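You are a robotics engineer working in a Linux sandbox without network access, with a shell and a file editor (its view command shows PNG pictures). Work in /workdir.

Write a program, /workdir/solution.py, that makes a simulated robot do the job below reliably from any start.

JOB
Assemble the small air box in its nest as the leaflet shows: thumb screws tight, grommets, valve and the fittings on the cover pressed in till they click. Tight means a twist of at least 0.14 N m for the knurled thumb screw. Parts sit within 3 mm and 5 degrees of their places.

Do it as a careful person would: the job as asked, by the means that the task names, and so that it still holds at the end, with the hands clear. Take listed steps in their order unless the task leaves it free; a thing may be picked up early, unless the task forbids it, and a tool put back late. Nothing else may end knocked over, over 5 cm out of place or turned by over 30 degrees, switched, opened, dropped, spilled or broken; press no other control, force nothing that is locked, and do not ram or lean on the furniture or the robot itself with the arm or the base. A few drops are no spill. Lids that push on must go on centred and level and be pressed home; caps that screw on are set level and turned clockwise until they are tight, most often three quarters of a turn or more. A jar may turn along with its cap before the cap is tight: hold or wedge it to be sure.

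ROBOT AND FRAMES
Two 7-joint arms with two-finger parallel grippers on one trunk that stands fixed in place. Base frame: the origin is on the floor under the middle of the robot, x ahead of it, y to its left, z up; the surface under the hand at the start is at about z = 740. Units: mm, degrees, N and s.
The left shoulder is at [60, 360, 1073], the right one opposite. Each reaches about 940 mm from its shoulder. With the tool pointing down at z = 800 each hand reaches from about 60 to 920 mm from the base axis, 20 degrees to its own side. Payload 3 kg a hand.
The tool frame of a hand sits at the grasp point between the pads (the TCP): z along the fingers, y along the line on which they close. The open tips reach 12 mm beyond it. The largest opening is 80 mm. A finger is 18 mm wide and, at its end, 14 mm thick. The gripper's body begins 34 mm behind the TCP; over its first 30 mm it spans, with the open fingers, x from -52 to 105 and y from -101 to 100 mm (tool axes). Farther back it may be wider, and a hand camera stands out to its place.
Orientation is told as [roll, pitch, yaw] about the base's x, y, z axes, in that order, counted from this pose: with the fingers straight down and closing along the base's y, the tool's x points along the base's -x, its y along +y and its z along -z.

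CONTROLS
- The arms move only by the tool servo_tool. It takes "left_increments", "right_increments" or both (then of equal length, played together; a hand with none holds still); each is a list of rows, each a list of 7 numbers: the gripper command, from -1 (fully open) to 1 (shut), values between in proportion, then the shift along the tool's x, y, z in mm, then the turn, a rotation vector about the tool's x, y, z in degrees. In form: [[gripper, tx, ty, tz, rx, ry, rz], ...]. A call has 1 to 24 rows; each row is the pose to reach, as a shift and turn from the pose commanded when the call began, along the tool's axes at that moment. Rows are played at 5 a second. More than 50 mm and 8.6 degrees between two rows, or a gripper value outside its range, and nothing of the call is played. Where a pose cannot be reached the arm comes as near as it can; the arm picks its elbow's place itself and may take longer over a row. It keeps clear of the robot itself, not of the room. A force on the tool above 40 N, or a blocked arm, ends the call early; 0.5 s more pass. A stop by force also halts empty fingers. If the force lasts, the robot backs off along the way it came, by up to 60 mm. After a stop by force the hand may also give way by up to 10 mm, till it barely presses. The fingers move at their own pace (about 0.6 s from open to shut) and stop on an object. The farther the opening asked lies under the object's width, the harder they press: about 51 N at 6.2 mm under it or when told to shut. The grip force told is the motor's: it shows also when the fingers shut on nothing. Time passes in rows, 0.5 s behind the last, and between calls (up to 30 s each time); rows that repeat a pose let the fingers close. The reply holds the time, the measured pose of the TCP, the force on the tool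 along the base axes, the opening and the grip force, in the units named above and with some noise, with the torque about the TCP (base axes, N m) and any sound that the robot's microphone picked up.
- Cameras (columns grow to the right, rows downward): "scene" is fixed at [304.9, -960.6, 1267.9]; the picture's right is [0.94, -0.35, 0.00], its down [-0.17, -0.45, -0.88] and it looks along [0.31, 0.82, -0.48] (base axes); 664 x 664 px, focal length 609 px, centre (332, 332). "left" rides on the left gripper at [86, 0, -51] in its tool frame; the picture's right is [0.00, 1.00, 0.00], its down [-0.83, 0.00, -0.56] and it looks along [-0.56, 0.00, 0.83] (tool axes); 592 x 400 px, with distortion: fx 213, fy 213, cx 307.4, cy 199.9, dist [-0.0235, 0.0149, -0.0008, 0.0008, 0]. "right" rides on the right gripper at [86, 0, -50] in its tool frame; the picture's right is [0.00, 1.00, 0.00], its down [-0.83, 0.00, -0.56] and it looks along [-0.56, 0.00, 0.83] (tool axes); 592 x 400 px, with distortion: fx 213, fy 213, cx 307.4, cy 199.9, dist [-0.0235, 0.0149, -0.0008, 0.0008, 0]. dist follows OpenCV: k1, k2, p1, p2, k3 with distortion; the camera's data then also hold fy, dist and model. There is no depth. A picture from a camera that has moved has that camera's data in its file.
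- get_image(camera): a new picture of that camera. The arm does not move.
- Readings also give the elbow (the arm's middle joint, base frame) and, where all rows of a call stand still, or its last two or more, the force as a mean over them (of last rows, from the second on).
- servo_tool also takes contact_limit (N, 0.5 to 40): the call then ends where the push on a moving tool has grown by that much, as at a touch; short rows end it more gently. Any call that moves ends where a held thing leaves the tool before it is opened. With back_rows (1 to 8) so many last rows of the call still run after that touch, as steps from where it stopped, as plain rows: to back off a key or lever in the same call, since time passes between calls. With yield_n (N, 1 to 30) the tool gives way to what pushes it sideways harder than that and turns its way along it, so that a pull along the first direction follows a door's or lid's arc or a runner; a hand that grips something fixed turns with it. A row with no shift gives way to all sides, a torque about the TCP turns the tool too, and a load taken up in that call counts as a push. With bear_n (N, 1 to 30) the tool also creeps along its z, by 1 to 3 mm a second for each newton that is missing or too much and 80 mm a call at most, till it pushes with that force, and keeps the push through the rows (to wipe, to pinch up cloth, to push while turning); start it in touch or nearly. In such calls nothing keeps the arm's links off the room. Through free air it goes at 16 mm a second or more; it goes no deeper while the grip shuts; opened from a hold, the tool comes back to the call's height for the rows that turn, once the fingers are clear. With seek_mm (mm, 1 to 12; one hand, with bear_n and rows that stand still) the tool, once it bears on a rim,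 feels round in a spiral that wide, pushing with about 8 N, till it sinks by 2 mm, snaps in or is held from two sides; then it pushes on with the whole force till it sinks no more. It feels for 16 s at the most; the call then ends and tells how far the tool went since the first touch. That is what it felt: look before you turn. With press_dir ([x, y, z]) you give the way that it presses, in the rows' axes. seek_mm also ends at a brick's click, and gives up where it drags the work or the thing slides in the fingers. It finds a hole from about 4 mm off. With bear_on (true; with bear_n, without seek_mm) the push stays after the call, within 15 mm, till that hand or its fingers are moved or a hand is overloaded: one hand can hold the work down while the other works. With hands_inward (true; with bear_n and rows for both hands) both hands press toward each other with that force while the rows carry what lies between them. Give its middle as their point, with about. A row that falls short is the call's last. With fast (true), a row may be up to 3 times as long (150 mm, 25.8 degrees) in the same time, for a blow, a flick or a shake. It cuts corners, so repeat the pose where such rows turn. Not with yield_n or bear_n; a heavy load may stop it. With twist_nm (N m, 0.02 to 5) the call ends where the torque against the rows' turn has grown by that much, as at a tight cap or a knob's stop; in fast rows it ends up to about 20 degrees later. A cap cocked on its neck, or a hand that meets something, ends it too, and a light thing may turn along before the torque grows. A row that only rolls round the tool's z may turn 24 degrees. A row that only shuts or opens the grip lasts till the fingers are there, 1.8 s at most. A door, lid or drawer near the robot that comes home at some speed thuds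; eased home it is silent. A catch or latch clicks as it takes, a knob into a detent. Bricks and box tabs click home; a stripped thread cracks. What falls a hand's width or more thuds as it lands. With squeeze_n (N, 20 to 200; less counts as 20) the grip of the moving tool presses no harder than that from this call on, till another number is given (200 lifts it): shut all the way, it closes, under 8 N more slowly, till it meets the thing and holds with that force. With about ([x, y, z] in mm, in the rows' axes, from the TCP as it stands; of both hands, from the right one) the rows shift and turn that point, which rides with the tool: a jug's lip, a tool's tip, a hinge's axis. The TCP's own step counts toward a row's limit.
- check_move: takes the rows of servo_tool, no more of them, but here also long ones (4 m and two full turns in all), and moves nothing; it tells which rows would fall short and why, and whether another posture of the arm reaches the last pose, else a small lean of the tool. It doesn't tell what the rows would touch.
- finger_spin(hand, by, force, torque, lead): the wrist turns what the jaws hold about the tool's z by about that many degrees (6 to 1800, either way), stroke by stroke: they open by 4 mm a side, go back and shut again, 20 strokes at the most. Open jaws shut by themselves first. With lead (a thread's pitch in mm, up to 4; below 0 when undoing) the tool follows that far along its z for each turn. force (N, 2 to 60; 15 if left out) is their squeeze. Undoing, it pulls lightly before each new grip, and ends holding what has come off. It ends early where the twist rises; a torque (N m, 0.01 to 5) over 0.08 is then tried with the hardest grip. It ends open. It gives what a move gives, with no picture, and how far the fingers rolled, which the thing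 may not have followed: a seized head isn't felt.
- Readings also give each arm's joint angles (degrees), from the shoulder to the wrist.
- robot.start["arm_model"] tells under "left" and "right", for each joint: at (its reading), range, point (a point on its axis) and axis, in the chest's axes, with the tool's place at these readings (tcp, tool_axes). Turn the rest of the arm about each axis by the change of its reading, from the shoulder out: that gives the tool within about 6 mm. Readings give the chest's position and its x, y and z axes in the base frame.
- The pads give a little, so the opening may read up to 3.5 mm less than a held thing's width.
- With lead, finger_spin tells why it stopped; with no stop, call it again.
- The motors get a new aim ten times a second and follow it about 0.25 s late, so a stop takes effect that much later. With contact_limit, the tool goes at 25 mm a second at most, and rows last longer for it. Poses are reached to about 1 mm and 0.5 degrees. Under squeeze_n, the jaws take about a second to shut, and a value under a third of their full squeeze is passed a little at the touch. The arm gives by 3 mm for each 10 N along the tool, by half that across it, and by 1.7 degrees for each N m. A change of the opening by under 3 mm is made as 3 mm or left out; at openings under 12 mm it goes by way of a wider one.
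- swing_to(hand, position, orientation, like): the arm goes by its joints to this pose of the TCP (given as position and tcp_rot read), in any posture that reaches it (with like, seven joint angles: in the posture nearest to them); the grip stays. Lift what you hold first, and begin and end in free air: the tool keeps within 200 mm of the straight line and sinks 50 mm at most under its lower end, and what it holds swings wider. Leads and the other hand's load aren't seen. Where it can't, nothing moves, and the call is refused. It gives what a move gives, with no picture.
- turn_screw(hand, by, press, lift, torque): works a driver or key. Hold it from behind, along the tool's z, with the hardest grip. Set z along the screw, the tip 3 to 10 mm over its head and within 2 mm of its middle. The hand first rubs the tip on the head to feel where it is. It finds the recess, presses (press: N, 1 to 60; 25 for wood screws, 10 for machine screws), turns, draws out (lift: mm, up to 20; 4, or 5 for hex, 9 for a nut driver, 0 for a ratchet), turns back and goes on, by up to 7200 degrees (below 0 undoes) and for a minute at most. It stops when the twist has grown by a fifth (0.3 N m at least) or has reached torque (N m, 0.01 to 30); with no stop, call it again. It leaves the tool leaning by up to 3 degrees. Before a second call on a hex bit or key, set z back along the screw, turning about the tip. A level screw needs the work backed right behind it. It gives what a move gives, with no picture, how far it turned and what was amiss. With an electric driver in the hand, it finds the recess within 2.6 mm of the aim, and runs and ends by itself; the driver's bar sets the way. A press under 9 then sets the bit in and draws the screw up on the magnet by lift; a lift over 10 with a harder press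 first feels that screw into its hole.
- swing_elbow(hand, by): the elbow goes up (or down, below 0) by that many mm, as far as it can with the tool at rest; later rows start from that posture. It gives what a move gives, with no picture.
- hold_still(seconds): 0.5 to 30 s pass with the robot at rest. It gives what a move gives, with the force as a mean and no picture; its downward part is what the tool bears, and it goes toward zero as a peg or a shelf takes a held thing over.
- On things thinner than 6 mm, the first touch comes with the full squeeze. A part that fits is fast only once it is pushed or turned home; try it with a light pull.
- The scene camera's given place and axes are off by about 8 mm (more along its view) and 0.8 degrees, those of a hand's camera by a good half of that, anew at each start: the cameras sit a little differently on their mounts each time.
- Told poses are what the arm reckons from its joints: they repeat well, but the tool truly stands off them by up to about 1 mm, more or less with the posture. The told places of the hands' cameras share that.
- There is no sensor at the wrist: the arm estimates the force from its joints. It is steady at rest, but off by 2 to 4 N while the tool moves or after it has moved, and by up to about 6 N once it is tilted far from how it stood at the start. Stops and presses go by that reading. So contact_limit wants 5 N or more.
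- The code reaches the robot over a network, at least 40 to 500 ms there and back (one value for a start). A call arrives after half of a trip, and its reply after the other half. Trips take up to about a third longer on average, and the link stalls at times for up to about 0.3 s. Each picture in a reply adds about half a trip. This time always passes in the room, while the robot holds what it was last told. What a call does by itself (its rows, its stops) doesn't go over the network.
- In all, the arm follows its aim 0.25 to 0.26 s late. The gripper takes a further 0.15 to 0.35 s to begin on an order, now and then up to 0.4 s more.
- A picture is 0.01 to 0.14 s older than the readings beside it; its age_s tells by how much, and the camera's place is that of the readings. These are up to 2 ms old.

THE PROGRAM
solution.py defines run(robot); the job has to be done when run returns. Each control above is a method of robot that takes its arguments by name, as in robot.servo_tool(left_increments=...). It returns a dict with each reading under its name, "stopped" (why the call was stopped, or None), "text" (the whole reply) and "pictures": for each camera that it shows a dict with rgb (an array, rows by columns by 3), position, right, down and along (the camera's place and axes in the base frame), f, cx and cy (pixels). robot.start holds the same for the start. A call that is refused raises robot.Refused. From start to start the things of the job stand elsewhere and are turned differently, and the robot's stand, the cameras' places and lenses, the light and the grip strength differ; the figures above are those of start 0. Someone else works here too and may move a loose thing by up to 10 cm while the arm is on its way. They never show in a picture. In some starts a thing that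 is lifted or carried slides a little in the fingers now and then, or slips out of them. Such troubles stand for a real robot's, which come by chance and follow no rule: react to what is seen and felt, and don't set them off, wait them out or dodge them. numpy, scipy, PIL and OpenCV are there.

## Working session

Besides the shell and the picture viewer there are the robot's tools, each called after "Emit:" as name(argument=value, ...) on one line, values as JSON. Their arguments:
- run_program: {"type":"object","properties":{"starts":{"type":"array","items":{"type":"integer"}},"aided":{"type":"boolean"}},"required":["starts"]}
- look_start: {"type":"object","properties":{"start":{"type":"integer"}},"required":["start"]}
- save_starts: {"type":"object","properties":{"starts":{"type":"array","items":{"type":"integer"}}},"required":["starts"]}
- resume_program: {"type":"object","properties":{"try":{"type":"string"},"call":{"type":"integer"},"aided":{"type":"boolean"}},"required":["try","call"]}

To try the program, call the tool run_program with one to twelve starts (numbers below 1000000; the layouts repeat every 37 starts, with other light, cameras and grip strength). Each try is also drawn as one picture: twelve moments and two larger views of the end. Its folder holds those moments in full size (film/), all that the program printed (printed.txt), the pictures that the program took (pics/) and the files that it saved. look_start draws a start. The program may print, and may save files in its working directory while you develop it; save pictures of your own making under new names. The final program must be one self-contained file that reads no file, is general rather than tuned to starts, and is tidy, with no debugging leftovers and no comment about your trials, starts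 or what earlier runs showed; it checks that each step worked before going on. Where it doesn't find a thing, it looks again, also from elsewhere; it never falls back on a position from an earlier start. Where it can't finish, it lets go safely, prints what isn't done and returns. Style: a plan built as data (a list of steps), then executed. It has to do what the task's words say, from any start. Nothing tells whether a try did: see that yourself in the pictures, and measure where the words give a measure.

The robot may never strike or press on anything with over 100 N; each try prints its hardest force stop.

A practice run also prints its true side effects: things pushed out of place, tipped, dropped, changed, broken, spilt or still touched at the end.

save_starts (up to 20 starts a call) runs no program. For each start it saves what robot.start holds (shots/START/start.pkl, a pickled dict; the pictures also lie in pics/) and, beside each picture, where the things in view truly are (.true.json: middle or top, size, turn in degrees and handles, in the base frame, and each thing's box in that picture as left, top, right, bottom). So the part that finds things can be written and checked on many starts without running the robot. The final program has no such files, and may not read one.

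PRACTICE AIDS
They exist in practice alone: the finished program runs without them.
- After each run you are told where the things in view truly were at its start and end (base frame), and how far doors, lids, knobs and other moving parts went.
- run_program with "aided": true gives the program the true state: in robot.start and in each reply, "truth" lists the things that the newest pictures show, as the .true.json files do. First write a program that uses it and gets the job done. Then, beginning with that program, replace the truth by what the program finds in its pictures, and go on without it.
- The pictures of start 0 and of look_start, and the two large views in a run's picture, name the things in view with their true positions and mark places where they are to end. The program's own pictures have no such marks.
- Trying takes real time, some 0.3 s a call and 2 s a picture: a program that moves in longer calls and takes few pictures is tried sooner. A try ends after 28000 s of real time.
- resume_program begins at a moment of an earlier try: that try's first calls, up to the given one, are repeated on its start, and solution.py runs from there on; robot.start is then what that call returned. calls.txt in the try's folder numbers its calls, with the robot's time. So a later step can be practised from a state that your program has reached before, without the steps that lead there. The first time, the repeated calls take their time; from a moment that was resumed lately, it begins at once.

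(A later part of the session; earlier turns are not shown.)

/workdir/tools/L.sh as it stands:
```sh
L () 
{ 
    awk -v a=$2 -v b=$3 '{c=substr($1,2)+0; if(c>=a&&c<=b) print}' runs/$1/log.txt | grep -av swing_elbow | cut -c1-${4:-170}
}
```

```bash
cd /workdir && . tools/L.sh; L 074_start171 828 900 260; L 074_start171 690 830 260 | grep -a "feel\|released\|truth ins\|sighted\|load\|seat"
```

```text
[829 1326s]     sighted housing [0.7 0.  0.6] 0.0 s0.53 n3
[829 1326s]   seat cover [ 0.4  0.1 -0.2] tilt 0.1 yaw -0.18
[830 1328s] STEP 30 fit_part screw try 1 cpu 108
[837 1340s]   measured screw[746.  310.2 747.9] t75 s0.49 local [-160.6  185.9    7.9] moved 0.3 0 (was s0.47)
[837 1340s]   way L w21/29 d33r14y-28-u45y-150 t0H (2.5/3.1)
[845 1354s]     feel 0.4 z763.4 xy[-0.6  0. ] 
[847 1355s]      stopped: stopped in row 1 (left hand): the held thing left the tool; the commanded pose is now the measured one
[848 1357s]     grip True w20.3/21.3 gf40.3
[850 1359s]     load [-0.7  0.1 -0.2] [-0.1 -1.3  0.1] s0.69 w20.3 gf40.5
[850 1359s]   insert
[855 1372s]     load [-2.7 -0.5  1.8] [-0.3 -0.3 -0.1] s0.67 w20.3 gf39.8
[855 1372s]     sighted cover [0.8 0.2 0.7] 0.0 s0.47 n1
[859 1376s]     load [-0.6  0.3  0. ] [ 0.  -0.8 -0.1] s0.68 w20.3 gf40.2
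[859 1376s]     sighted cover [0.6 0.  0.6] 0.2 s0.47 n1
[863 1382s]     feel 0.1 z864.6 xy[-0.   0.3] 
[864 1383s]     feel 0.9 z858.5 xy[ 0.8 -0.5] 
[868 1386s]     load [-0.4  0.   0.2] [ 0.  -0.5 -0.4] s0.73 w20.3 gf40.4
[870 1388s]      heard thud, thud
[870 1389s]   released at [ 69.4 -76.2  70.1] tilt 1.1
[871 1389s]       truth insert bu z771y43 z771y74 z771y-80 gr 766 766 766 sc 484,220,822t0 638,80,822t0 co 561,150,832 ho 
[872 1389s]       truth  bu z771y43 z771y74 z771y-80 gr 766 766 766 sc 484,220,822t0 638,80,822t0 co 561,150,832 ho 
[873 1389s]      heard thud, thud, thud
[873 1390s] STEP 31 start_screw screw try 1 cpu 112
[873 1390s]   stance right d0y0
[877 1399s]     sighted nest [-0.1 -1.   0.1] -0.0 s0.75 n1
[880 1409s]     feel 0.1 z848.6 xy[-0.5  0.3] 
[881 1410s]     twirl -8.9
[891 1427s]   measured screw[484.8  79.8 823.1] t0 s0.13 local [ 69.9 -75.3  83.1] moved 2.0 0 (was s0.73)
[891 1427s]   REFUTED screw[482.9  79.7 824. ] t0 s0.73
[891 1427s] !! start screw (screw): a screw does not stand in its hole
[892 1427s]       truth  bu z771y43 z771y74 z771y-80 gr 766 766 766 sc 484,220,822t0 638,80,822t0 co 561,150,832 ho 
[892 1427s] STEP 29 locate_base screw try 1 cpu 114
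[898 1435s]     sighted housing [0.4 0.4 0.3] 0.0 s0.46 n3
[898 1435s]   seat cover [ 0.9  0.8 -0.1] tilt 0.1 yaw -0.15
[898 1435s] STEP 30 fit_part screw try 1 cpu 114
[695 1088s]     sighted housing [0.7 0.3 0.6] -0.1 s0.56 n3
[695 1088s]   seat cover [-0.5  0.5 -0.1] tilt 0.2 yaw 0.47
[710 1115s]     feel 0.2 z787.0 xy[-0.7  0. ] 
[715 1120s]     load [-0.6  0.2 -0.9] [-0.3  0.3  0. ] s0.54 w20.5 gf39.2
[717 1124s]     load [-0.3 -0.2  0.5] [-0.2  0.4  0. ] s0.58 w20.5 gf39.4
[717 1124s]     sighted cover [ 0.8  0.2 -0.1] 0.0 s0.43 n1
[721 1130s]     feel -1.0 z858.1 xy[-0.6  0.5] 
[725 1134s]     feel 0.2 z852.4 xy[ 0.2 -0.2] 
[729 1137s]     load [-0.3 -0.   0.2] [-0.1 -2.5  0. ] s0.60 w20.5 gf40.3
[731 1140s]   released at [69.5 79.8 70.6] tilt 2.5
[732 1140s]       truth insert bu z771y43 z771y73 z771y-80 gr 766 766 766 sc 637,80,824t0 co 561,150,832 ho 
[737 1150s]     sighted nest [0.9 0.1 0.2] -0.1 s0.71 n1
[740 1158s]     feel 9.1 z857.6 xy[-0.7  0.7] touch
[744 1169s]     feel 9.2 z857.7 xy[-0.6 -0.6] touch
[748 1180s]     feel 8.7 z857.2 xy[-0.4  0.1] touch
[752 1191s]     feel 8.3 z856.8 xy[-0.2  0.2] touch
[756 1202s]     feel 7.7 z856.2 xy[-0.3 -0.7] touch
[768 1218s]     sighted housing [ 0.6  0.2 -0.1] -0.0 s0.60 n3
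[768 1218s]   seat cover [0.1 0.1 0.3] tilt 0.3 yaw 0.01
[782 1249s]     feel -0.3 z786.8 xy[-0.1  0. ] 
[787 1254s]     load [-0.4 -0.  -0.4] [-0.7 -0.9  0. ] s0.58 w20.5 gf39.9
[790 1261s]     load [0.3 0.1 0.1] [1.  0.3 0. ] s0.65 w20.5 gf39.7
[790 1261s]     sighted cover [-0.   0.8  1. ] 0.4 s0.39 n1
[792 1263s]     load [ 0.1 -0.  -0.1] [-0. -0.  0.] s0.63 w20.5 gf39.9
[792 1263s]     sighted cover [-0.1  0.9  1. ] 0.4 s0.38 n1
[793 1266s]     feel -0.5 z859.1 xy[0.1 0.2] 
[794 1267s]     feel 0.1 z852.8 xy[0.6 0.1] 
[798 1270s]     load [ 0.2 -0.1 -0.2] [ 0.1  0.1 -0. ] s0.65 w20.5 gf39.5
[800 1273s]   released at [-70.1 -78.2  71.4] tilt 0.4
[801 1273s]       truth insert bu z771y43 z771y74 z771y-80 gr 766 766 766 sc 483,220,824t0 637,80,822t0 co 560,150,832 ho 560,150
[805 1276s]     sighted nest [ 0.5  0.3 -0.3] 0.0 s0.68 n1
[808 1282s]     feel 9.6 z858.1 xy[-0.1  0. ] touch
[812 1293s]     feel 8.8 z857.3 xy[ 0.  -0.1] touch
[816 1303s]     feel 8.3 z856.8 xy[-0.1  0.3] touch
[829 1326s]     sighted housing [0.7 0.  0.6] 0.0 s0.53 n3
[829 1326s]   seat cover [ 0.4  0.1 -0.2] tilt 0.1 yaw -0.18
```

```bash
cd /workdir; cat tools/scr.py
```

```text
import sys,glob,re,numpy as np
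num=r'(-?\d+\.?\d*)'
for run in sys.argv[1:]:
  for d in sorted([p[:-8] for p in glob.glob(f'/workdir/runs/{run}_start*/log.txt')]):
    prev=None; seat=way=rel=None; pop=False; feels=[]; n=0; step=''
    for l in open(d+'/log.txt',errors='ignore'):
        m=re.search(r'STEP (\d+) (\w+) (\w*)',l)
        if m: step=m[2]+' '+m[3]; pop=False
        if 'seat cover' in l: seat=[float(x) for x in re.findall(num,l.split('seat cover')[1])]
        if ' way ' in l: way=l.split(' way ')[1].split('>')[0].strip()
        if l.rstrip().endswith(' insert'): feels=[]
        if ' feel ' in l: feels.append(l.split(' feel ')[1].split()[0])
        if 'load' in l: gf=l.split()[-1]
        if 'released at' in l: rel=[float(x) for x in re.findall(num,l.split('released at')[1])]
        if 'heard' in l and 'pop' in l: pop=True
        m=re.search(r'truth (\w*) bu (.*) gr.* co (\S*) ho (\S*)',l)
        if m:
            b=[(int(z),int(y)) for z,y in re.findall(r'z(\d+)y(-?\d+)',m[2]) if int(z)>768]
            if prev and b and step=='fit_part screw' and m[1]=='insert' and seat and rel:
                dy=max(sorted(min(abs((y-py+180)%360-180) for _,py in prev) for z,y in b)[:len(prev)])
                lug=np.array([70*np.sign(rel[0]),77.1*np.sign(rel[1])]); off=np.array(seat[:2])+np.radians(seat[4])*np.array([-lug[1],lug[0]])
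                print(d[-12:-9],d[-3:],l[1:].split()[0].rjust(4),'POP ' if pop else 'jolt' if dy>3 else '    ',f'{dy:3d} lug{np.sign(lug).astype(int)} coveroff {off.round(1)} {np.linalg.norm(off):.1f} rel {(np.array(rel[:2])-lug).round(1)} z{rel[2]} t{rel[3]} {way.split()[0]} {way.split()[2]} {gf} feels',*feels,'co',m[3],'ho',m[4])
            prev=b or prev
```

```bash
cd /workdir
python tools/scr.py 074 | cut -c1-170; grep -a " way " runs/074_start1*/log.txt | grep -a "w21/" | sed 's/.*way//' | awk '{print $2}' | sort | uniq -c
```

```text
074 168  992 jolt  29 lug[1 1] coveroff [ 0.4 -0. ] 0.4 rel [ 0.3 -0.5] z71.8 t0.3 L u8y-150-u7y165 gf38.8 feels -0.1 -0.0 co 561,0,832 ho 560,0
074 168 1072 jolt  21 lug[-1 -1] coveroff [-0.4  0.6] 0.7 rel [1.3 0. ] z71.0 t0.4 L u37y98-d53y-120 gf39.0 feels -0.5 0.6 co 559,1,832 ho 
074 168 1164 POP   99 lug[ 1 -1] coveroff [-0.3 -0.2] 0.4 rel [-0.4  2. ] z70.3 t1.0 R u37y-19-d52y105 gf39.6 feels 0.4 0.2 co 560,0,832 ho 560,0
074 168 1616        0 lug[-1  1] coveroff [ 0. -0.] 0.1 rel [ 0.4 -1. ] z70.5 t0.6 L u30y82-d45y-75 gf39.4 feels 0.5 -0.4 co 560,0,832 ho 
074 169  830        0 lug[1 1] coveroff [0.5 0.1] 0.5 rel [0.  1.4] z70.2 t0.5 R d0y45-d0y105 gf34.3 feels 0.2 -0.1 co 561,-1,832 ho 
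074 169  898        0 lug[-1 -1] coveroff [ 0.4 -0.4] 0.6 rel [ 0.7 -0.4] z71.3 t0.3 L u8y-150-u8y-135 gf33.3 feels 0.3 -0.0 co 560,0,832 ho 560,0
074 169  971        0 lug[ 1 -1] coveroff [ 0.4 -0.3] 0.5 rel [0.6 0.1] z71.3 t0.5 R d8y-30-d8y-165 gf33.6 feels 0.4 -0.8 co 560,0,832 ho 
074 169 1070        0 lug[-1  1] coveroff [ 0.3 -1.1] 1.1 rel [0.8 0.8] z70.6 t0.8 L u37y-106-d38y-105 gf34.5 feels -0.4 0.4 co 560,0,832 ho 560,0
074 170  703        0 lug[1 1] coveroff [-0.6 -1.4] 1.5 rel [0.4 1.4] z71.7 t0.4 R d0y45-d0y45 gf32.3 feels 0.2 0.1 co 560,0,832 ho 
074 170  786        0 lug[-1 -1] coveroff [-0.1 -0.2] 0.2 rel [-0.5  0.4] z70.7 t1.3 L d8y30-d8y-105 gf43.7 feels -0.2 -0.0 co 560,0,832 ho 560,0
074 170  885        0 lug[ 1 -1] coveroff [-0.   0.1] 0.1 rel [-1.5  0.2] z70.8 t1.0 R u15y30-d82y90 gf36.2 feels 0.2 -0.0 co 560,0,832 ho 560,0
074 170  984        0 lug[-1  1] coveroff [0.5 0.3] 0.6 rel [-0.6 -0.3] z70.4 t0.7 L u26r14y5-d52y-75 gf31.7 feels -0.5 0.4 co 560,0,832 ho 560,0
074 171  732        0 lug[1 1] coveroff [-1.1  1.1] 1.6 rel [-0.5  2.7] z70.6 t2.5 L d0y-45-d0y-0 gf40.3 feels -1.0 0.2 co 561,150,832 ho 
074 171  801        1 lug[-1 -1] coveroff [0.1 0.1] 0.1 rel [-0.1 -1.1] z71.4 t0.4 L d0y-45-d0y-90 gf39.5 feels -0.5 0.1 co 560,150,832 ho 560,150
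074 171  871        0 lug[ 1 -1] coveroff [ 0.2 -0.1] 0.2 rel [-0.6  0.9] z70.1 t1.1 L d33r14y-28-u45y-150 gf40.4 feels 0.1 0.9 co 561,150,832 ho 
074 171  991        1 lug[ 1 -1] coveroff [0.7 0.6] 0.9 rel [1.7 0.6] z71.5 t1.6 R u37y-86-d37y150 gf39.0 feels -0.1 0.2 co 560,150,832 ho 
074 172 1152        0 lug[1 1] coveroff [ 0.1 -0.3] 0.4 rel [-0.2  0.7] z70.0 t0.6 L u15y-180-u15y-165 gf44.1 feels -0.6 0.7 co 610,0,832 ho 
074 172 1252        0 lug[-1 -1] coveroff [0.  0.2] 0.2 rel [-0.4 -0.6] z71.4 t0.2 L u15y150-u15y75 gf44.0 feels -0.3 0.2 co 610,0,832 ho 610,0
074 172 1315        0 lug[ 1 -1] coveroff [-0.3 -0.2] 0.4 rel [-1.7 -0.2] z70.2 t0.8 L u7r6y-90-d22y-120 gf42.8 feels -0.1 -0.1 co 610,0,832 ho 610,0
074 172 1465        0 lug[-1  1] coveroff [0.5 0.2] 0.5 rel [-0.7 -0.4] z71.2 t0.7 R u45y90-d30y105 gf43.5 feels 0.3 3.5 3.4 -0.1 co 610,0,832 ho 610,0
074 173  679 jolt  15 lug[1 1] coveroff [-0.9  0.2] 1.0 rel [-0.9  0.2] z71.4 t0.2 L d0y-45-d0y-90 gf36.3 feels -0.0 -0.6 co 560,51,832 ho 
074 173  749 jolt   6 lug[-1 -1] coveroff [-1.3  0.7] 1.5 rel [-1.3  0.1] z71.4 t0.4 L u8y-150-u7y-15 gf38.1 feels -0.1 -0.5 co 560,50,832 ho 560,50
074 173  823        0 lug[ 1 -1] coveroff [0.3 0.1] 0.3 rel [ 0.1 -0.5] z71.6 t0.5 R u0y165-d0y75 gf37.6 feels -1.0 0.5 co 560,49,832 ho 
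074 173  890        0 lug[-1  1] coveroff [0.3 0.6] 0.7 rel [-1.4  0.1] z70.8 t0.3 L u7y-132-d68y-75 gf40.0 feels 0.2 0.0 co 561,51,832 ho 560,50
074 175 1055        0 lug[1 1] coveroff [-0.9  0.9] 1.3 rel [ 1.4 -0.1] z71.3 t0.1 R d7y34-u82y-75 gf33.0 feels 0.6 -0.6 co 561,50,832 ho 560,50
074 175 1135        1 lug[-1 -1] coveroff [-0.7  0.5] 0.8 rel [0.2 1.6] z71.3 t0.7 L u20r14y-85-d60y-105 gf33.6 feels -0.3 -0.1 co 560,50,832 ho 
074 175 1235        1 lug[ 1 -1] coveroff [-0. -0.] 0.0 rel [1.6 0.9] z71.0 t0.7 R u37y-92-d38y105 gf32.4 feels -0.0 0.3 co 560,50,832 ho 560,50
074 175 1356        1 lug[-1  1] coveroff [0.  0.1] 0.1 rel [-0.6  0.1] z71.8 t0.1 R u30y173-d45y120 gf33.4 feels -0.4 3.7 0.5 co 560,50,832 ho 
074 176  917 jolt   6 lug[1 1] coveroff [0.9 0.6] 1.0 rel [1.5 1. ] z71.1 t0.8 R d15y45-d15y105 gf38.4 feels 0.3 0.7 co 611,-1,832 ho 
074 176  989        0 lug[-1 -1] coveroff [0.  0.7] 0.7 rel [1.  0.5] z71.3 t1.5 R u15y-150-u15y-45 gf38.7 feels 0.4 0.4 co 610,0,832 ho 
074 176 1066        0 lug[ 1 -1] coveroff [0.2 0.2] 0.3 rel [ 0.1 -0.3] z70.2 t0.8 L u15y150-u15y45 gf38.5 feels 0.5 0.1 co 611,0,832 ho 
074 176 1157        0 lug[-1  1] coveroff [0.2 0.7] 0.7 rel [-0.9  0.6] z70.7 t0.6 L u38y123-d38y-135 gf37.8 feels 0.0 -0.3 co 611,0,832 ho 
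      1 w11/16
      4 w21/29
     30 w21/35
```

```bash
cd /workdir && cat src/60_plan.py
```

```text
# ------------------------------------------------------------ planning grasps

@dataclass(frozen=True)
class Grip:
    """Two faces of a part: their middle, the part's axis that joins them, their distance and half their length."""
    middle: tuple
    axis: str
    width: float
    half: float
    price: float = 0.0


@dataclass(frozen=True)
class Handling:
    """How a kind of part is gripped and set down."""
    grips: tuple
    symmetry: int = 24      # how many turns about its axis look alike
    rests: tuple = (0, 90)  # the tilts at which it may be set down on the table
    rights: float = 8       # how far off such a tilt it may be let go
    squeeze: float = 30
    soft: bool = False
    shaky: float = 0        # the price of standing it on the table, where it may topple
    large: bool = False
    holes: tuple = ()       # where its underside comes to lie when it is stood in a hole of the trays
    rolls: tuple = (0,)     # by how much the jaws may be askew as they close, so that the part tips into line


def waist(z0, z1, width, price=0.0):
    return Grip((0, 0, (z0 + z1) / 2), "y", width, (z1 - z0) / 2, price)


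def ends(height, half):
    return Grip((0, 0, height / 2), "z", height, half, 0.8)


HANDLING = {
    "grommet": Handling((waist(10.1, 18, 21.6), waist(0, 10, 13, 0.8), ends(18, 6)), rests=(0, 90, 180), rights=16, soft=True),
    "bush": Handling((waist(17.1, 25, 13.4), waist(2, 14, 7.2, 0.8), ends(25, 3.5)), rests=(80,), rights=16),
    "valve": Handling((waist(8, 18, 15.5), waist(0, 8, 9.2, 0.8), ends(18, 4.5)), rests=(0, 90, 180), soft=True),
    "baffle": Handling((Grip((0, 0, 18), "x", 11.8, 4), *(Grip((0, s * 32, 16), "x", 2.5, 5, 1.5) for s in SIGNS),
                        *(Grip((s * 4.6, 0, 18), "y", 39.4, 4, 2) for s in SIGNS)),
                       2, (0, 72), 0, shaky=4, holes=((231.8, 137.1, 2),), rolls=(0, -9, 9, -18, 18, -27, 27)),
    "grid": Handling((waist(1, 9, 10.7), *(Grip((s * 42, 0, 5), "y", 10.7, 4, 1.5) for s in SIGNS),
                      *(Grip((0, s * 53.8, 4.6), "y", 3.5, 4, 4) for s in SIGNS),
                      *(Grip((s * 27.9, t * 18, 4.5), "x", 2.5, 3.5, 4) for s in SIGNS for t in SIGNS)),
                     2, (0,), 0, 40, large=True),
    "filter": Handling((waist(23.5, 36, 10.5),), 2, (0,), 0, 40, large=True),
    "cover": Handling((Grip((*TUBE, 48), "x", 44, 9),), 1, (0,), 0, 50, large=True),
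    "screw": Handling((waist(32.6, 43, 21.3), waist(16.5, 27, 11, 0.8), ends(43, 2.4)), rests=(75,), rights=16, squeeze=40),
    "bung": Handling((waist(11, 21, 15.7), waist(0, 7, 10.5, 0.8), ends(21, 5)), rests=(0, 98, 180)),
    "elbow": Handling((waist(13, 27, 15.7), Grip((9, 0, 21.9), "x", 33.7, 5), ends(30.5, 5), Grip((0, 0, 3.5), "x", 10.8, 3.5, 1)),
                      1, (90,), squeeze=40, holes=((254, 185, 4.3), (-24, 142.3, 11.3), (-120, 142.3, 11.3))),
    "sensor": Handling((waist(11.1, 24.1, 18.1), Grip((7, 0, 18.8), "x", 40, 4.3), ends(24.1, 4.3)), 1, (0, 90), squeeze=40),
    "straightener": Handling((waist(14, 26, 11.9), waist(0, 13.5, 39.2, 0.8))),
    "cap": Handling((waist(12.8, 26.2, 41.3), waist(2, 12, 55.1, 1.5)), rests=(0, 109)),
}
OPENINGS = ((14, 0), (8, 0.4), (4.5, 1.5))      # how much wider than the part the jaws may open, and at what price

@functools.cache
def grasps_of(kind):
    """The ways to grip a part: tool poses in its frame, widths, and prices for how poorly the pads lie on it."""
    handling, found = HANDLING[kind], []
    for grip in handling.grips:
        closing, boxes = {"x": turn(Z, 90), "y": np.eye(3), "z": turn(X, 90)}[grip.axis], finger_boxes(grip.width + 1)
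        skin = SHAPES[kind].skin - grip.middle
        skin = skin[(abs(skin @ closing[:, 1]) > grip.width / 2) & (np.linalg.norm(skin, axis=1) < 65)]
        leans = np.arange(-180, 180, 15 if grip.price else 7.5)
        leans = leans[abs(leans) < (5 if grip.axis == "z" and handling.symmetry > 2 else 50 if handling.large else 181)]
        flips = (0, 180) if handling.symmetry == 1 or grip.axis == "z" else (0,)
        offsets = (0, -2.5, 2.5, -5, 5) + (-7.5, 7.5) * (kind == "baffle")
        for flip, lean, x, z in itertools.product(flips, leans, offsets, (5.5, 7.5, 9.5, 11.5)):
            R = closing @ turn(Z, flip) @ turn(Y, lean) @ DOWN
            line = np.linspace(-grip.half, grip.half, 21)[:, None] * (closing[:, 2] @ R) + (x, 0, z)
            on_pad = np.mean((abs(line[:, 0]) < 9) & (line[:, 2] < TIP))
            points = (skin @ R + (x, 0, z))[:, None]
            if on_pad * grip.half > 1.6 and not np.all((points > boxes[:, 0] - 0.3) & (points < boxes[:, 1] + 0.3), -1).any():
                found.append((frame(grip.middle - R @ (x, 0, z), R), grip.width,
                              grip.price + 3 * (1 - on_pad) ** 2 + 0.2 * (x / 5) ** 2 + 0.02 * z))
    return tuple(map(np.array, zip(*found)))


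@dataclass(eq=False)
class Site:
    """Where a part is, or is to go, and for each arm and grasp the price, pose and opening with which it is held there."""
    thing: Thing
    grasps: tuple
    prices: np.ndarray
    tools: np.ndarray
    openings: np.ndarray
    pinched: bool = False   # the hold is not on two faces, so the part may turn in it
    seat: object = None     # the seat that it is in, if it is in one


def stance_prices(tools, room, sore):
    """For each arm, the price of tool poses: for leaning, for being near its limits, and for having failed before."""
    lean, roll = angle(tools[:, :3, 2], -Z), angle(tools[:, :3, 1], Z) - 90
    failed = sum(np.all(abs(tools - tool)[:, :3] < (0.3, 0.3, 0.3, 20), (1, 2)) for tool in sore)
    return np.where(room > 0, 0.6 * (lean / 45) ** 2 + (roll / 22) ** 2 + 3 * failed + 2.5 * (1 - room / 24).clip(0) ** 2, np.inf)


def site(thing, arms, relief, sore=(), choice=None, slack=0, price=0.0, rolls=(0,)):
    """Works out a site for a choice of grasps, or for all. The hand may lean off a grasp by up to the slack, and roll."""
    choice = choice or grasps_of(thing.kind)
    (grasps, widths, _), symmetry, pose = choice, HANDLING[thing.kind].symmetry, thing.pose
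    if symmetry > 2:
        level = (Y if abs(tilt(pose) - 90) > 82 else np.cross(Z, pose[:3, 2])) @ pose[:3, :3]
        pose = pose @ flat(0, 0, 0, np.degrees(np.arctan2(-level[0], level[1])))
    held = (pose @ frame(R=turn(Z, np.arange(symmetry) * 360 / symmetry)))[:, None] @ grasps
    k, held, relief = np.nonzero(held[..., 2, 2] < 0)[1], held[held[..., 2, 2] < 0], relief.near(thing.middle, [thing])
    found = Site(thing, choice, np.full((len(arms), len(grasps)), np.inf), np.zeros((len(arms), len(grasps), 4, 4)),
                 np.zeros((len(arms), len(grasps))))
    for off, roll in itertools.product(range(-slack, slack + 1, 8), rolls):
        tools = held @ twisted(np.eye(4), turn(Y, off) @ turn(X, roll), 8 * Z)
        i = np.flatnonzero((angle(tools[:, :3, 2], -Z) < 84) & (abs(angle(tools[:, :3, 1], Z) - 90) < 40))
        i = i[relief.spare(tools[i], BODY[::11], 0) > 0]
        room = np.array([arm.chain.leeway(tools[i]) for arm in arms])
        i, room = i[room.max(0) > 0], room[:, room.max(0) > 0]
        tools, fingers, openings = tools[i], np.full(len(i), np.inf), np.zeros(len(i))
        body = price + abs(off) / 11 + abs(roll) / 11 + relief.crowding(tools, BODY, BODY_GRADES)
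        for width, (wider, extra) in itertools.product(set(widths), OPENINGS):
            j, opening = np.flatnonzero((widths[k[i]] == width) & (body < np.inf) & (fingers > extra)), max(width + wider, 12)
            tried = extra + relief.crowding(tools[j], finger_points(opening), FINGER_GRADES)
            j, tried = j[tried < fingers[j]], tried[tried < fingers[j]]
            fingers[j], openings[j] = tried, opening
        for a, prices in enumerate(body + fingers + stance_prices(tools, room, sore)):
            j = np.argsort(prices)
            j = j[np.unique(k[i][j], return_index=True)[1]]
            j = j[prices[j] < found.prices[a, k[i][j]]]
            found.prices[a, k[i][j]], found.tools[a, k[i][j]], found.openings[a, k[i][j]] = prices[j], tools[j], openings[j]
    return found


def pad_contacts(points):
    """For sets of points in the tool frame: their least and greatest y between the pads, and a price for a poor hold."""
    x, y, z = np.moveaxis(points, -1, 0)
    inside, ends, centres, price = np.minimum(9 - abs(x), np.minimum(TIP - z, z + 6)), [], [], 0
    for sign in (-1, 1):
        outer, pad, core = (np.where(inside > margin, sign * y, -99) for margin in (-1.2, 0, 1.8))
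        weights = np.exp((pad - pad.max(1, keepdims=True)) / 0.6)
        ends.append(sign * pad.max(1))
        centres.append(np.c_[np.sum(weights * x, 1), np.sum(weights * z, 1)] / weights.sum(1, keepdims=True))
        slope, depth = (outer.max(1) - core.max(1)) / 3, np.max(inside * (weights > 0.25), 1)
        price += 4 * slope ** 2 + 0.1 * (6.5 - depth).clip(0) ** 2
    width = ends[1] - ends[0]
    askew = np.linalg.norm(centres[1] - centres[0], axis=1) / np.maximum(width, 1)
    return *ends, np.minimum(price + 5 * askew ** 2, 60) + 3 * (6.5 - width).clip(0, 9)


def pinch(thing, arms, bare, sore, random):
    """A site for a part in a tight spot, with one hold: the best that a random search over the hand's poses finds."""
    def crowding(relief, poses, points, grades):
        prices = relief.crowding(poses, points, grades)
        prices[prices == np.inf] = 14 - relief.spare(poses[prices == np.inf], points[::3], grades[-1][0]).clip(-30, 0) / 2
        return prices

    def jaws(relief, tools, openings, grades):
        return np.max([crowding(relief, shifted(T, openings[:, None] / 2 * T[:, :3, 1]), finger, grades)
                       for T in (tools, tools @ flat(0, 0, 0, 180))], 0)

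    def rate(genes):
        """A gene: yaw, lean and roll, a point near the fingertips, how far off centre the part is, and the play."""
        R = turn(Z, genes[:, 0]) @ turn(Y, genes[:, 1]) @ turn(X, genes[:, 2]) @ DOWN
        tcp = genes[:, 3:6] - 8 * R[:, :, 2]
        low, high, hold = pad_contacts((skin - tcp[:, None].astype("f4")) @ R.astype("f4"))
        tools = frame(tcp + ((low + high) / 2 + genes[:, 6])[:, None] * R[:, :, 1], R)
        widths, play = (high - low).clip(0), genes[:, 7].clip(3, 14)
        openings = (widths + play + 2 * abs(genes[:, 6])).clip(12, 80)
        hold += (np.linalg.norm(genes[:, 3:6] - thing.middle, axis=1) / 18 - 1).clip(0)
        prices = hold + 0.3 * abs(genes[:, 6]) + 1.5 * ((14 - play) / 9.5) ** 3 + crowding(relief, tools, BODY, BODY_GRADES) \
            + jaws(relief, tools, openings, FINGER_GRADES) + 0.5 * jaws(bare, tools, widths, FINGER_GRADES[2:])
        room = np.array([arm.chain.leeway(tools) for arm in arms])
        return prices + stance_prices(tools, room.clip(0.01), sore) + (room <= 0) * (14 - room / 5), tools, widths, openings

    skin, finger = thing.skin.astype("f4"), finger_points(0)[finger_points(0)[:, 1] >= 0]
    bare, relief = bare.near(thing.middle), bare.near(thing.middle, [thing])
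    genes = np.c_[random.uniform((0, -45, -35), (360, 70, 35), (3000, 3)), random.choice(skin, 3000), np.tile((0, 6), (3000, 1))]
    prices = np.concatenate([rate(batch)[0].min(0) for batch in np.split(genes, 6)])
    for count in np.geomspace(250, 8, 24).astype(int):      # each of the best goes on to the best of its offspring
        genes, prices = genes[np.argsort(prices)[:count]], np.sort(prices)[:count]
        scales = random.choice((0.25, 0.6, 1.5), (500 // count, count, 1)) * (8, 6, 5, 1.8, 1.8, 1.8, 0.5, 2)
        brood = genes + scales * random.normal(size=scales.shape)
        tried = np.vstack([prices, rate(brood.reshape(-1, 8))[0].min(0).reshape(-1, count)])
        genes, prices = np.vstack([genes[None], brood])[tried.argmin(0), np.arange(count)], tried.min(0)
    best = genes[[np.argmin(prices)]]
    prices, tools, widths, openings = rate(best)
    grasps = inverse(thing.pose) @ tools @ frame(-best[0, 6] * Y)
    return Site(thing, (grasps, widths, np.zeros(1)), np.where(prices < 14, prices, np.inf),
                np.array([tools] * len(arms)), np.array([openings] * len(arms)), True)


def stroke(thing, arms, bare, sore, random):
    """An arm, a tool pose and a shift that draw a part to where it is easier to grip, with the shut fingertips on its top."""
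    def rate(tools):
        return bare.crowding(tools, BODY, BODY_GRADES) + bare.crowding(tools, finger_points(0), FINGER_GRADES) \
            + stance_prices(tools, np.array([arm.chain.leeway(tools) for arm in arms]), sore)

    def drawback(shift):
        end, trail = thing.at(shifted(thing.pose, shift)), skin + shift * np.linspace(0.1, 1, 10)[:, None, None]
        blocked = np.mean(bare.at(trail) > trail[..., 2] + 1.5)
        reach = max(arm.chain.solve(frame(end.middle[None], DOWN))[1][0] for arm in arms)
        return 30 * blocked - min(reach, 20) / 20 + sum(np.mean(bare.at(end.skin, d) > skin[:, 2].min() + 3) for d in (10, 25, 50)) \
            + (min(site(end, arms, bare).prices.min(), 12) if blocked < 0.15 else 12)

    bare, own, skin, top = bare.near(thing.middle, reach=430), Relief([thing]), thing.skin, thing.skin[:, 2].max()
    points = random.choice(skin[skin[:, 2] > top - 3], 100) + random.uniform(-8, 8, (100, 3))
    tools = np.concatenate([fingertips(point, (0, -15, 15, -30, 30, 45, 58)) for point in points])
    tools = shifted(tools, -own.spare(tools, finger_points(0), 0)[:, None] * Z)
    own.heights[own.heights < top - 3] = 0
    tools = tools[own.spare(tools, finger_points(0), 0) < 0.3]
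    aside = np.linalg.norm((tools[:, :3, 3] + TIP * tools[:, :3, 2] - thing.middle)[:, :2], axis=1) / 8
    shifts = np.array([d * turn(Z, a) @ X for d in (30, 60, 90) for a in range(0, 360, 20)])
    drawbacks, found = np.array([drawback(shift) for shift in shifts]), [(np.inf,)]
    drawbacks[drawbacks > drawback(0 * X) - 0.3] = np.inf
    for k in np.argsort(rate(tools).min(0) + aside)[:40]:
        prices = rate(shifted(tools[k], shifts * np.linspace(0, 1, 4)[:, None, None]).reshape(-1, 4, 4))
        prices = 0.5 * prices.reshape(len(arms), 4, -1).max(1) + aside[k] + drawbacks
        arm, shift = np.unravel_index(np.argmin(prices), prices.shape)
        found.append((prices[arm, shift], arms[arm], tools[k], shifts[shift]))
    return min(found, key=lambda entry: entry[0])[1:]


@dataclass(eq=False)
class Move:
    """A part carried from one site to another with one grasp."""
    start: Site
    end: Site

    def __post_init__(self):
        prices = self.start.prices + self.end.prices + self.start.grasps[2]
        self.arm, k = np.unravel_index(np.argmin(prices), prices.shape)
        self.price, self.grasp, self.width = prices[self.arm, k], self.start.grasps[0][k], self.start.grasps[1][k]
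        self.effort = self.start.prices[self.arm, k] + self.start.grasps[2][k]
        self.take, self.opening, self.give = self.start.tools[self.arm, k], self.start.openings[self.arm, k], self.end.tools[self.arm, k]


def free_spots(kind, arms, relief, box, rounds):
    """Places on the table with much room around them: in easy reach of both arms if there is such a place, and of each."""
    points = lattice(box, [TABLE], 20).reshape(-1, 3).astype(float)
    room = np.sum([relief.at(points, within) == TABLE for within in range(20, 141, 20)], 0) * 20.0
    reach = np.array([arm.chain.solve(frame(points + 20 * Z, DOWN))[1] for arm in arms]).clip(-20, 30)
    room[room < 0.6 * SHAPES[kind].radius + 10] = -np.inf
    for weights in ((3, 3), (4, 0.5), (0.5, 4)) * rounds:
        if room.max() > 0:
            spot = points[np.argmax(room + weights @ reach)]
            room[np.linalg.norm(points - spot, axis=1) < 90] = -np.inf
            yield spot


def resting(kind, spot, as_it_is=None):
    """The poses in which a part may be set down on a spot, with prices. It may also be let go as it is turned, a little above."""
    shape, handling = SHAPES[kind], HANDLING[kind]
    ways = [(turn(Y if handling.symmetry == 2 else X, side * lean), 0)
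            for lean in handling.rests for side in SIGNS[:1 + (handling.symmetry == 1 and lean > 0)]]
    for lying, drop in ways + [(as_it_is, drop) for drop in (1, 6, 12) if as_it_is is not None]:
        for yaw in [0] if handling.symmetry > 2 and abs(lying[2, 2]) > 0.9999 else range(0, 360, 30):
            R = turn(Z, yaw) @ lying
            pose = frame(spot - R @ shape.middle * (1, 1, 0) + Z * (drop - np.min(shape.skin @ R[2])), R)
            yield Thing(kind, shape, pose), handling.shaky * (lying[2, 2] > 0.9) + 2 * bool(drop) + drop / 3


def cheapest_way(starts, ends, stops=(), toll=2.0):
    """The cheapest chain of moves from one of the starts to one of the ends, by way of stops at a toll each.
    A stop is a pair of sites: for setting the part down, and for taking it up again."""
    def price(way):
        return sum(move.price + toll for move in way)

    ways, found = {start: [] for start in starts}, []
    for _ in range(3):
        found += [way + [Move(here, end)] for here, way in ways.items() for end in ends]
        ways = {up: min((way + [Move(here, down)] for here, way in ways.items()), key=price) for down, up in stops}
    return min((way for way in found if price(way) < np.inf), key=price, default=None)
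```

```bash
cd /workdir && . tools/L.sh; L 074_start177 385 480 260; L 074_start177 480 1400 330 | grep -a "stock\|REF\|!!\|STEP\|measured grommet"
```

```text
[390 576s]     feel 0.3 z768.8 xy[-0.1  0.7] 
[393 580s]     grip True w12.6/13.4 gf27.7
[395 582s]     load [-0.2  0.2  0.4] [-0.6  0.3  0. ] s0.61 w12.6 gf27.6
[395 582s]   insert
[398 586s]     load [ 0.  -0.1  0.1] [ 0.3 -0.7  0. ] s0.54 w12.6 gf27.1
[398 586s]     sighted housing [-0.3  0.9 -0.4] 0.3 s0.63 n1
[402 589s]     load [0.  0.2 0.1] [0. 0. 0.] s0.53 w12.6 gf28.1
[402 589s]     sighted housing [-0.4  0.8 -0.3] 0.3 s0.65 n1
[406 594s]     feel 0.1 z807.6 xy[0.2 0.1] 
[407 596s]     feel -0.3 z795.8 xy[ 0.  -0.3] 
[408 596s]      heard pop
[409 599s]   released at [117.1  34.3  26.4] tilt 0.4
[410 599s]       truth insert bu z746y-100 z771y165 z771y-75 gr 766 766 sc  co  ho 
[411 599s]       truth  bu z746y-100 z771y165 z771y-75 gr 766 766 sc  co  ho 
[412 600s] STEP 12 press bush try 1 cpu 63
[412 600s]   stance right d0y105
[415 606s]     feel 3.7 z795.2 xy[0.1 0.3] touch
[416 608s]     bear(30, 8) d[ 1.1  0.4 -0.1] z795.1 F[-8.3 -3.5 29.6]
[418 609s]       truth  bu z746y-100 z771y165 z771y-75 gr 766 766 sc  co  ho 
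[419 610s] STEP 13 mend  try 1 cpu 63
[425 622s]   inspected bush[525.8  68.4 770.9] t0 s0.73 [-118.8  -34.2   18.4]
[434 638s]   inspected bush[ 523.9 -168.4  771. ] t0 s0.00 [118.  -36.2  18.5]
[443 652s]   measured bush[ 521.8 -170.5  771.5] t17 s0.00 local [120.1 -38.3  31.5] moved 4.9 17 (was s0.51)
[443 652s]     sighted cover [-0.4  0.6  0.5] 0.0 s0.66 n3
[443 652s]   REFUTED bush[ 526.1 -168.4  771. ] t0 s0.51
[443 652s] !! mend: the bush has left its place
[445 654s]       truth  bu z746y-100 z771y165 z771y-75 gr 766 766 sc  co  ho 
[445 654s] STEP 4 press grommet try 1 cpu 66
[445 654s]   stance right d0y90
[449 660s]   inspected grommet[ 525.5 -170.7  766.3] t0 s0.21 [120.4 -34.6  17.3]
[455 669s]   measured grommet[ 527.1 -172.8  766.5] t0 s0.14 local [122.4 -33.1  26.5] moved 4.6 0 (was s0.33)
[455 669s]     sighted cover [ 0.1 -0.   0.3] -0.0 s0.65 n3
[455 669s]   REFUTED grommet[ 526.1 -168.4  766. ] t0 s0.33
[455 669s] !! press (grommet): the grommet has left its place
[457 671s]       truth  bu z746y-100 z771y165 z771y-75 gr 766 766 sc  co  ho 
[457 671s] STEP 3 fit_part grommet try 1 cpu 68
[457 671s]   look over [ 376.  676. -318.  -18.]
[473 692s]   measured cover[ 523.8 -298.9  769.4] t0 s0.63 local [248.6 -36.4  29.4] moved 0.4 0 (was s0.64)
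[473 692s]   measured valve[446.3 -53.4 749. ] t0 s0.55 local [   3.  -113.8    9. ] moved 0.2 0 (was s0.73)
[473 692s]   stock(8 views): grommet[ 443.5 -126.1  749.5] t67 s0.57 bush[ 468.9 -132.1  745.2] t80 s0.56 | missing []
[482 716s]   measured grommet[ 443.6 -125.6  749.5] t67 s0.58 local [  75.2 -116.5    9.5] moved 0.5 0 (was s0.57)
[513 798s]   measured grommet[355.8 105.9 749.5] t67 s0.57 local [-156.4 -204.3    9.5] moved 8.2 23 (was s0.34)
[604 904s] STEP 4 press grommet try 2 cpu 109
[617 928s]   measured grommet[ 528.5 -169.1  768.9] t0 s0.16 local [118.7 -31.6  28.9] moved 3.5 0 (was s0.55)
[617 928s]   REFUTED grommet[ 525.8 -169.9  770.8] t0 s0.55
[617 928s] !! press (grommet): the grommet does not sit as deep as it should
[619 930s] STEP 3 fit_part grommet try 1 cpu 111
[641 957s]   stock(8 views): grommet[633.7 -54.2 761.3] t125 s0.40 | missing []
[649 976s]   measured grommet[633.1 -60.1 758.5] t91 s0.26 local [ 9.8 73.  18.5] moved 6.5 34 (was s0.40)
[649 976s]   REFUTED grommet[633.7 -54.2 761.3] t125 s0.40
[669 1006s]   stock(8 views): grommet[629.4 -75.  765.4] t82 s0.30 | missing []
[678 1026s]   measured grommet[632.6 -79.2 765.9] t90 s0.21 local [28.9 72.5 25.9] moved 5.3 8 (was s0.30)
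[678 1026s]   REFUTED grommet[629.4 -75.  765.4] t82 s0.30
[695 1049s]   stock(8 views): grommet[ 486.9 -294.7  796.8] t164 s0.33 | missing []
[701 1075s]   measured grommet[ 484.7 -299.4  792.9] t67 s0.34 local [249.  -75.5  52.9] moved 6.5 97 (was s0.33)
[709 1086s]   measured grommet[ 484.7 -299.1  792.9] t67 s0.35 local [248.7 -75.5  52.9] moved 6.3 97 (was s0.33)
[709 1086s]   REFUTED grommet[ 486.9 -294.7  796.8] t164 s0.33
[727 1111s]   stock(8 views): grommet[ 507.6 -163.   784.9] t152 s0.31 | missing []
[738 1134s]   measured grommet[ 512.7 -161.7  774.9] t91 s0.19 local [111.3 -47.4  34.9] moved 11.3 71 (was s0.31)
[738 1134s]   REFUTED grommet[ 507.6 -163.   784.9] t152 s0.31
[755 1153s]   stock(8 views): | missing ['grommet']
[778 1185s]   stock(8 views): | missing ['grommet']
[801 1222s]   stock(8 views): | missing ['grommet']
[824 1263s]   stock(8 views): grommet[713.4 145.7 749.4] t45 s0.32 | missing []
[833 1288s]   measured grommet[715.6 145.8 750.9] t94 s0.17 local [-196.1  155.6   10.9] moved 2.7 96 (was s0.32)
[833 1288s]   REFUTED grommet[713.4 145.7 749.4] t45 s0.32
[852 1314s]   stock(8 views): | missing ['grommet']
[872 1342s]   stock(8 views): | missing ['grommet']
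[892 1379s]   stock(8 views): | missing ['grommet']
[915 1417s]   stock(8 views): | missing ['grommet']
[938 1455s]   stock(8 views): | missing ['grommet']
[957 1484s]   stock(8 views): | missing ['grommet']
[974 1513s]   stock(8 views): | missing ['grommet']
[993 1538s]   stock(8 views): | missing ['grommet']
[1016 1567s]   stock(8 views): | missing ['grommet']
[1043 1603s]   stock(8 views): | missing ['grommet']
[1060 1629s]   stock(8 views): | missing ['grommet']
[1080 1663s]   stock(8 views): | missing ['grommet']
[1102 1692s]   stock(8 views): grommet[635.5 -94.3 762.5] t95 s0.33 | missing []
[1114 1721s]   measured grommet[634.7 -93.8 762.3] t90 s0.15 local [43.5 74.6 22.3] moved 1.0 6 (was s0.33)
[1114 1721s]   REFUTED grommet[635.5 -94.3 762.5] t95 s0.33
[1139 1753s]   stock(8 views): | missing ['grommet']
[1155 1776s]   stock(8 views): | missing ['grommet']
[1172 1801s]   stock(8 views): grommet[205.1 212.4 751.2] t146 s0.30 | missing []
[1178 1811s]   measured grommet[208.7 217.5 759.3] t131 s0.20 local [-267.9 -351.3   19.3] moved 10.2 16 (was s0.30)
[1178 1811s]   REFUTED grommet[205.1 212.4 751.2] t146 s0.30
[1194 1830s]   stock(8 views): | missing ['grommet']
[1218 1869s]   stock(8 views): | missing ['grommet']
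[1234 1899s]   stock(8 views): | missing ['grommet']
[1254 1939s]   stock(8 views): | missing ['grommet']
[1276 1978s]   stock(8 views): | missing ['grommet']
[1295 2006s]   stock(8 views): | missing ['grommet']
[1314 2033s]   stock(8 views): | missing ['grommet']
[1332 2063s]   stock(8 views): | missing ['grommet']
[1332 2063s] !! fit part (grommet): no grommet is to be seen
[1335 2069s] !! FAILED at 3 t=2069 cpu=313 mem=367
```

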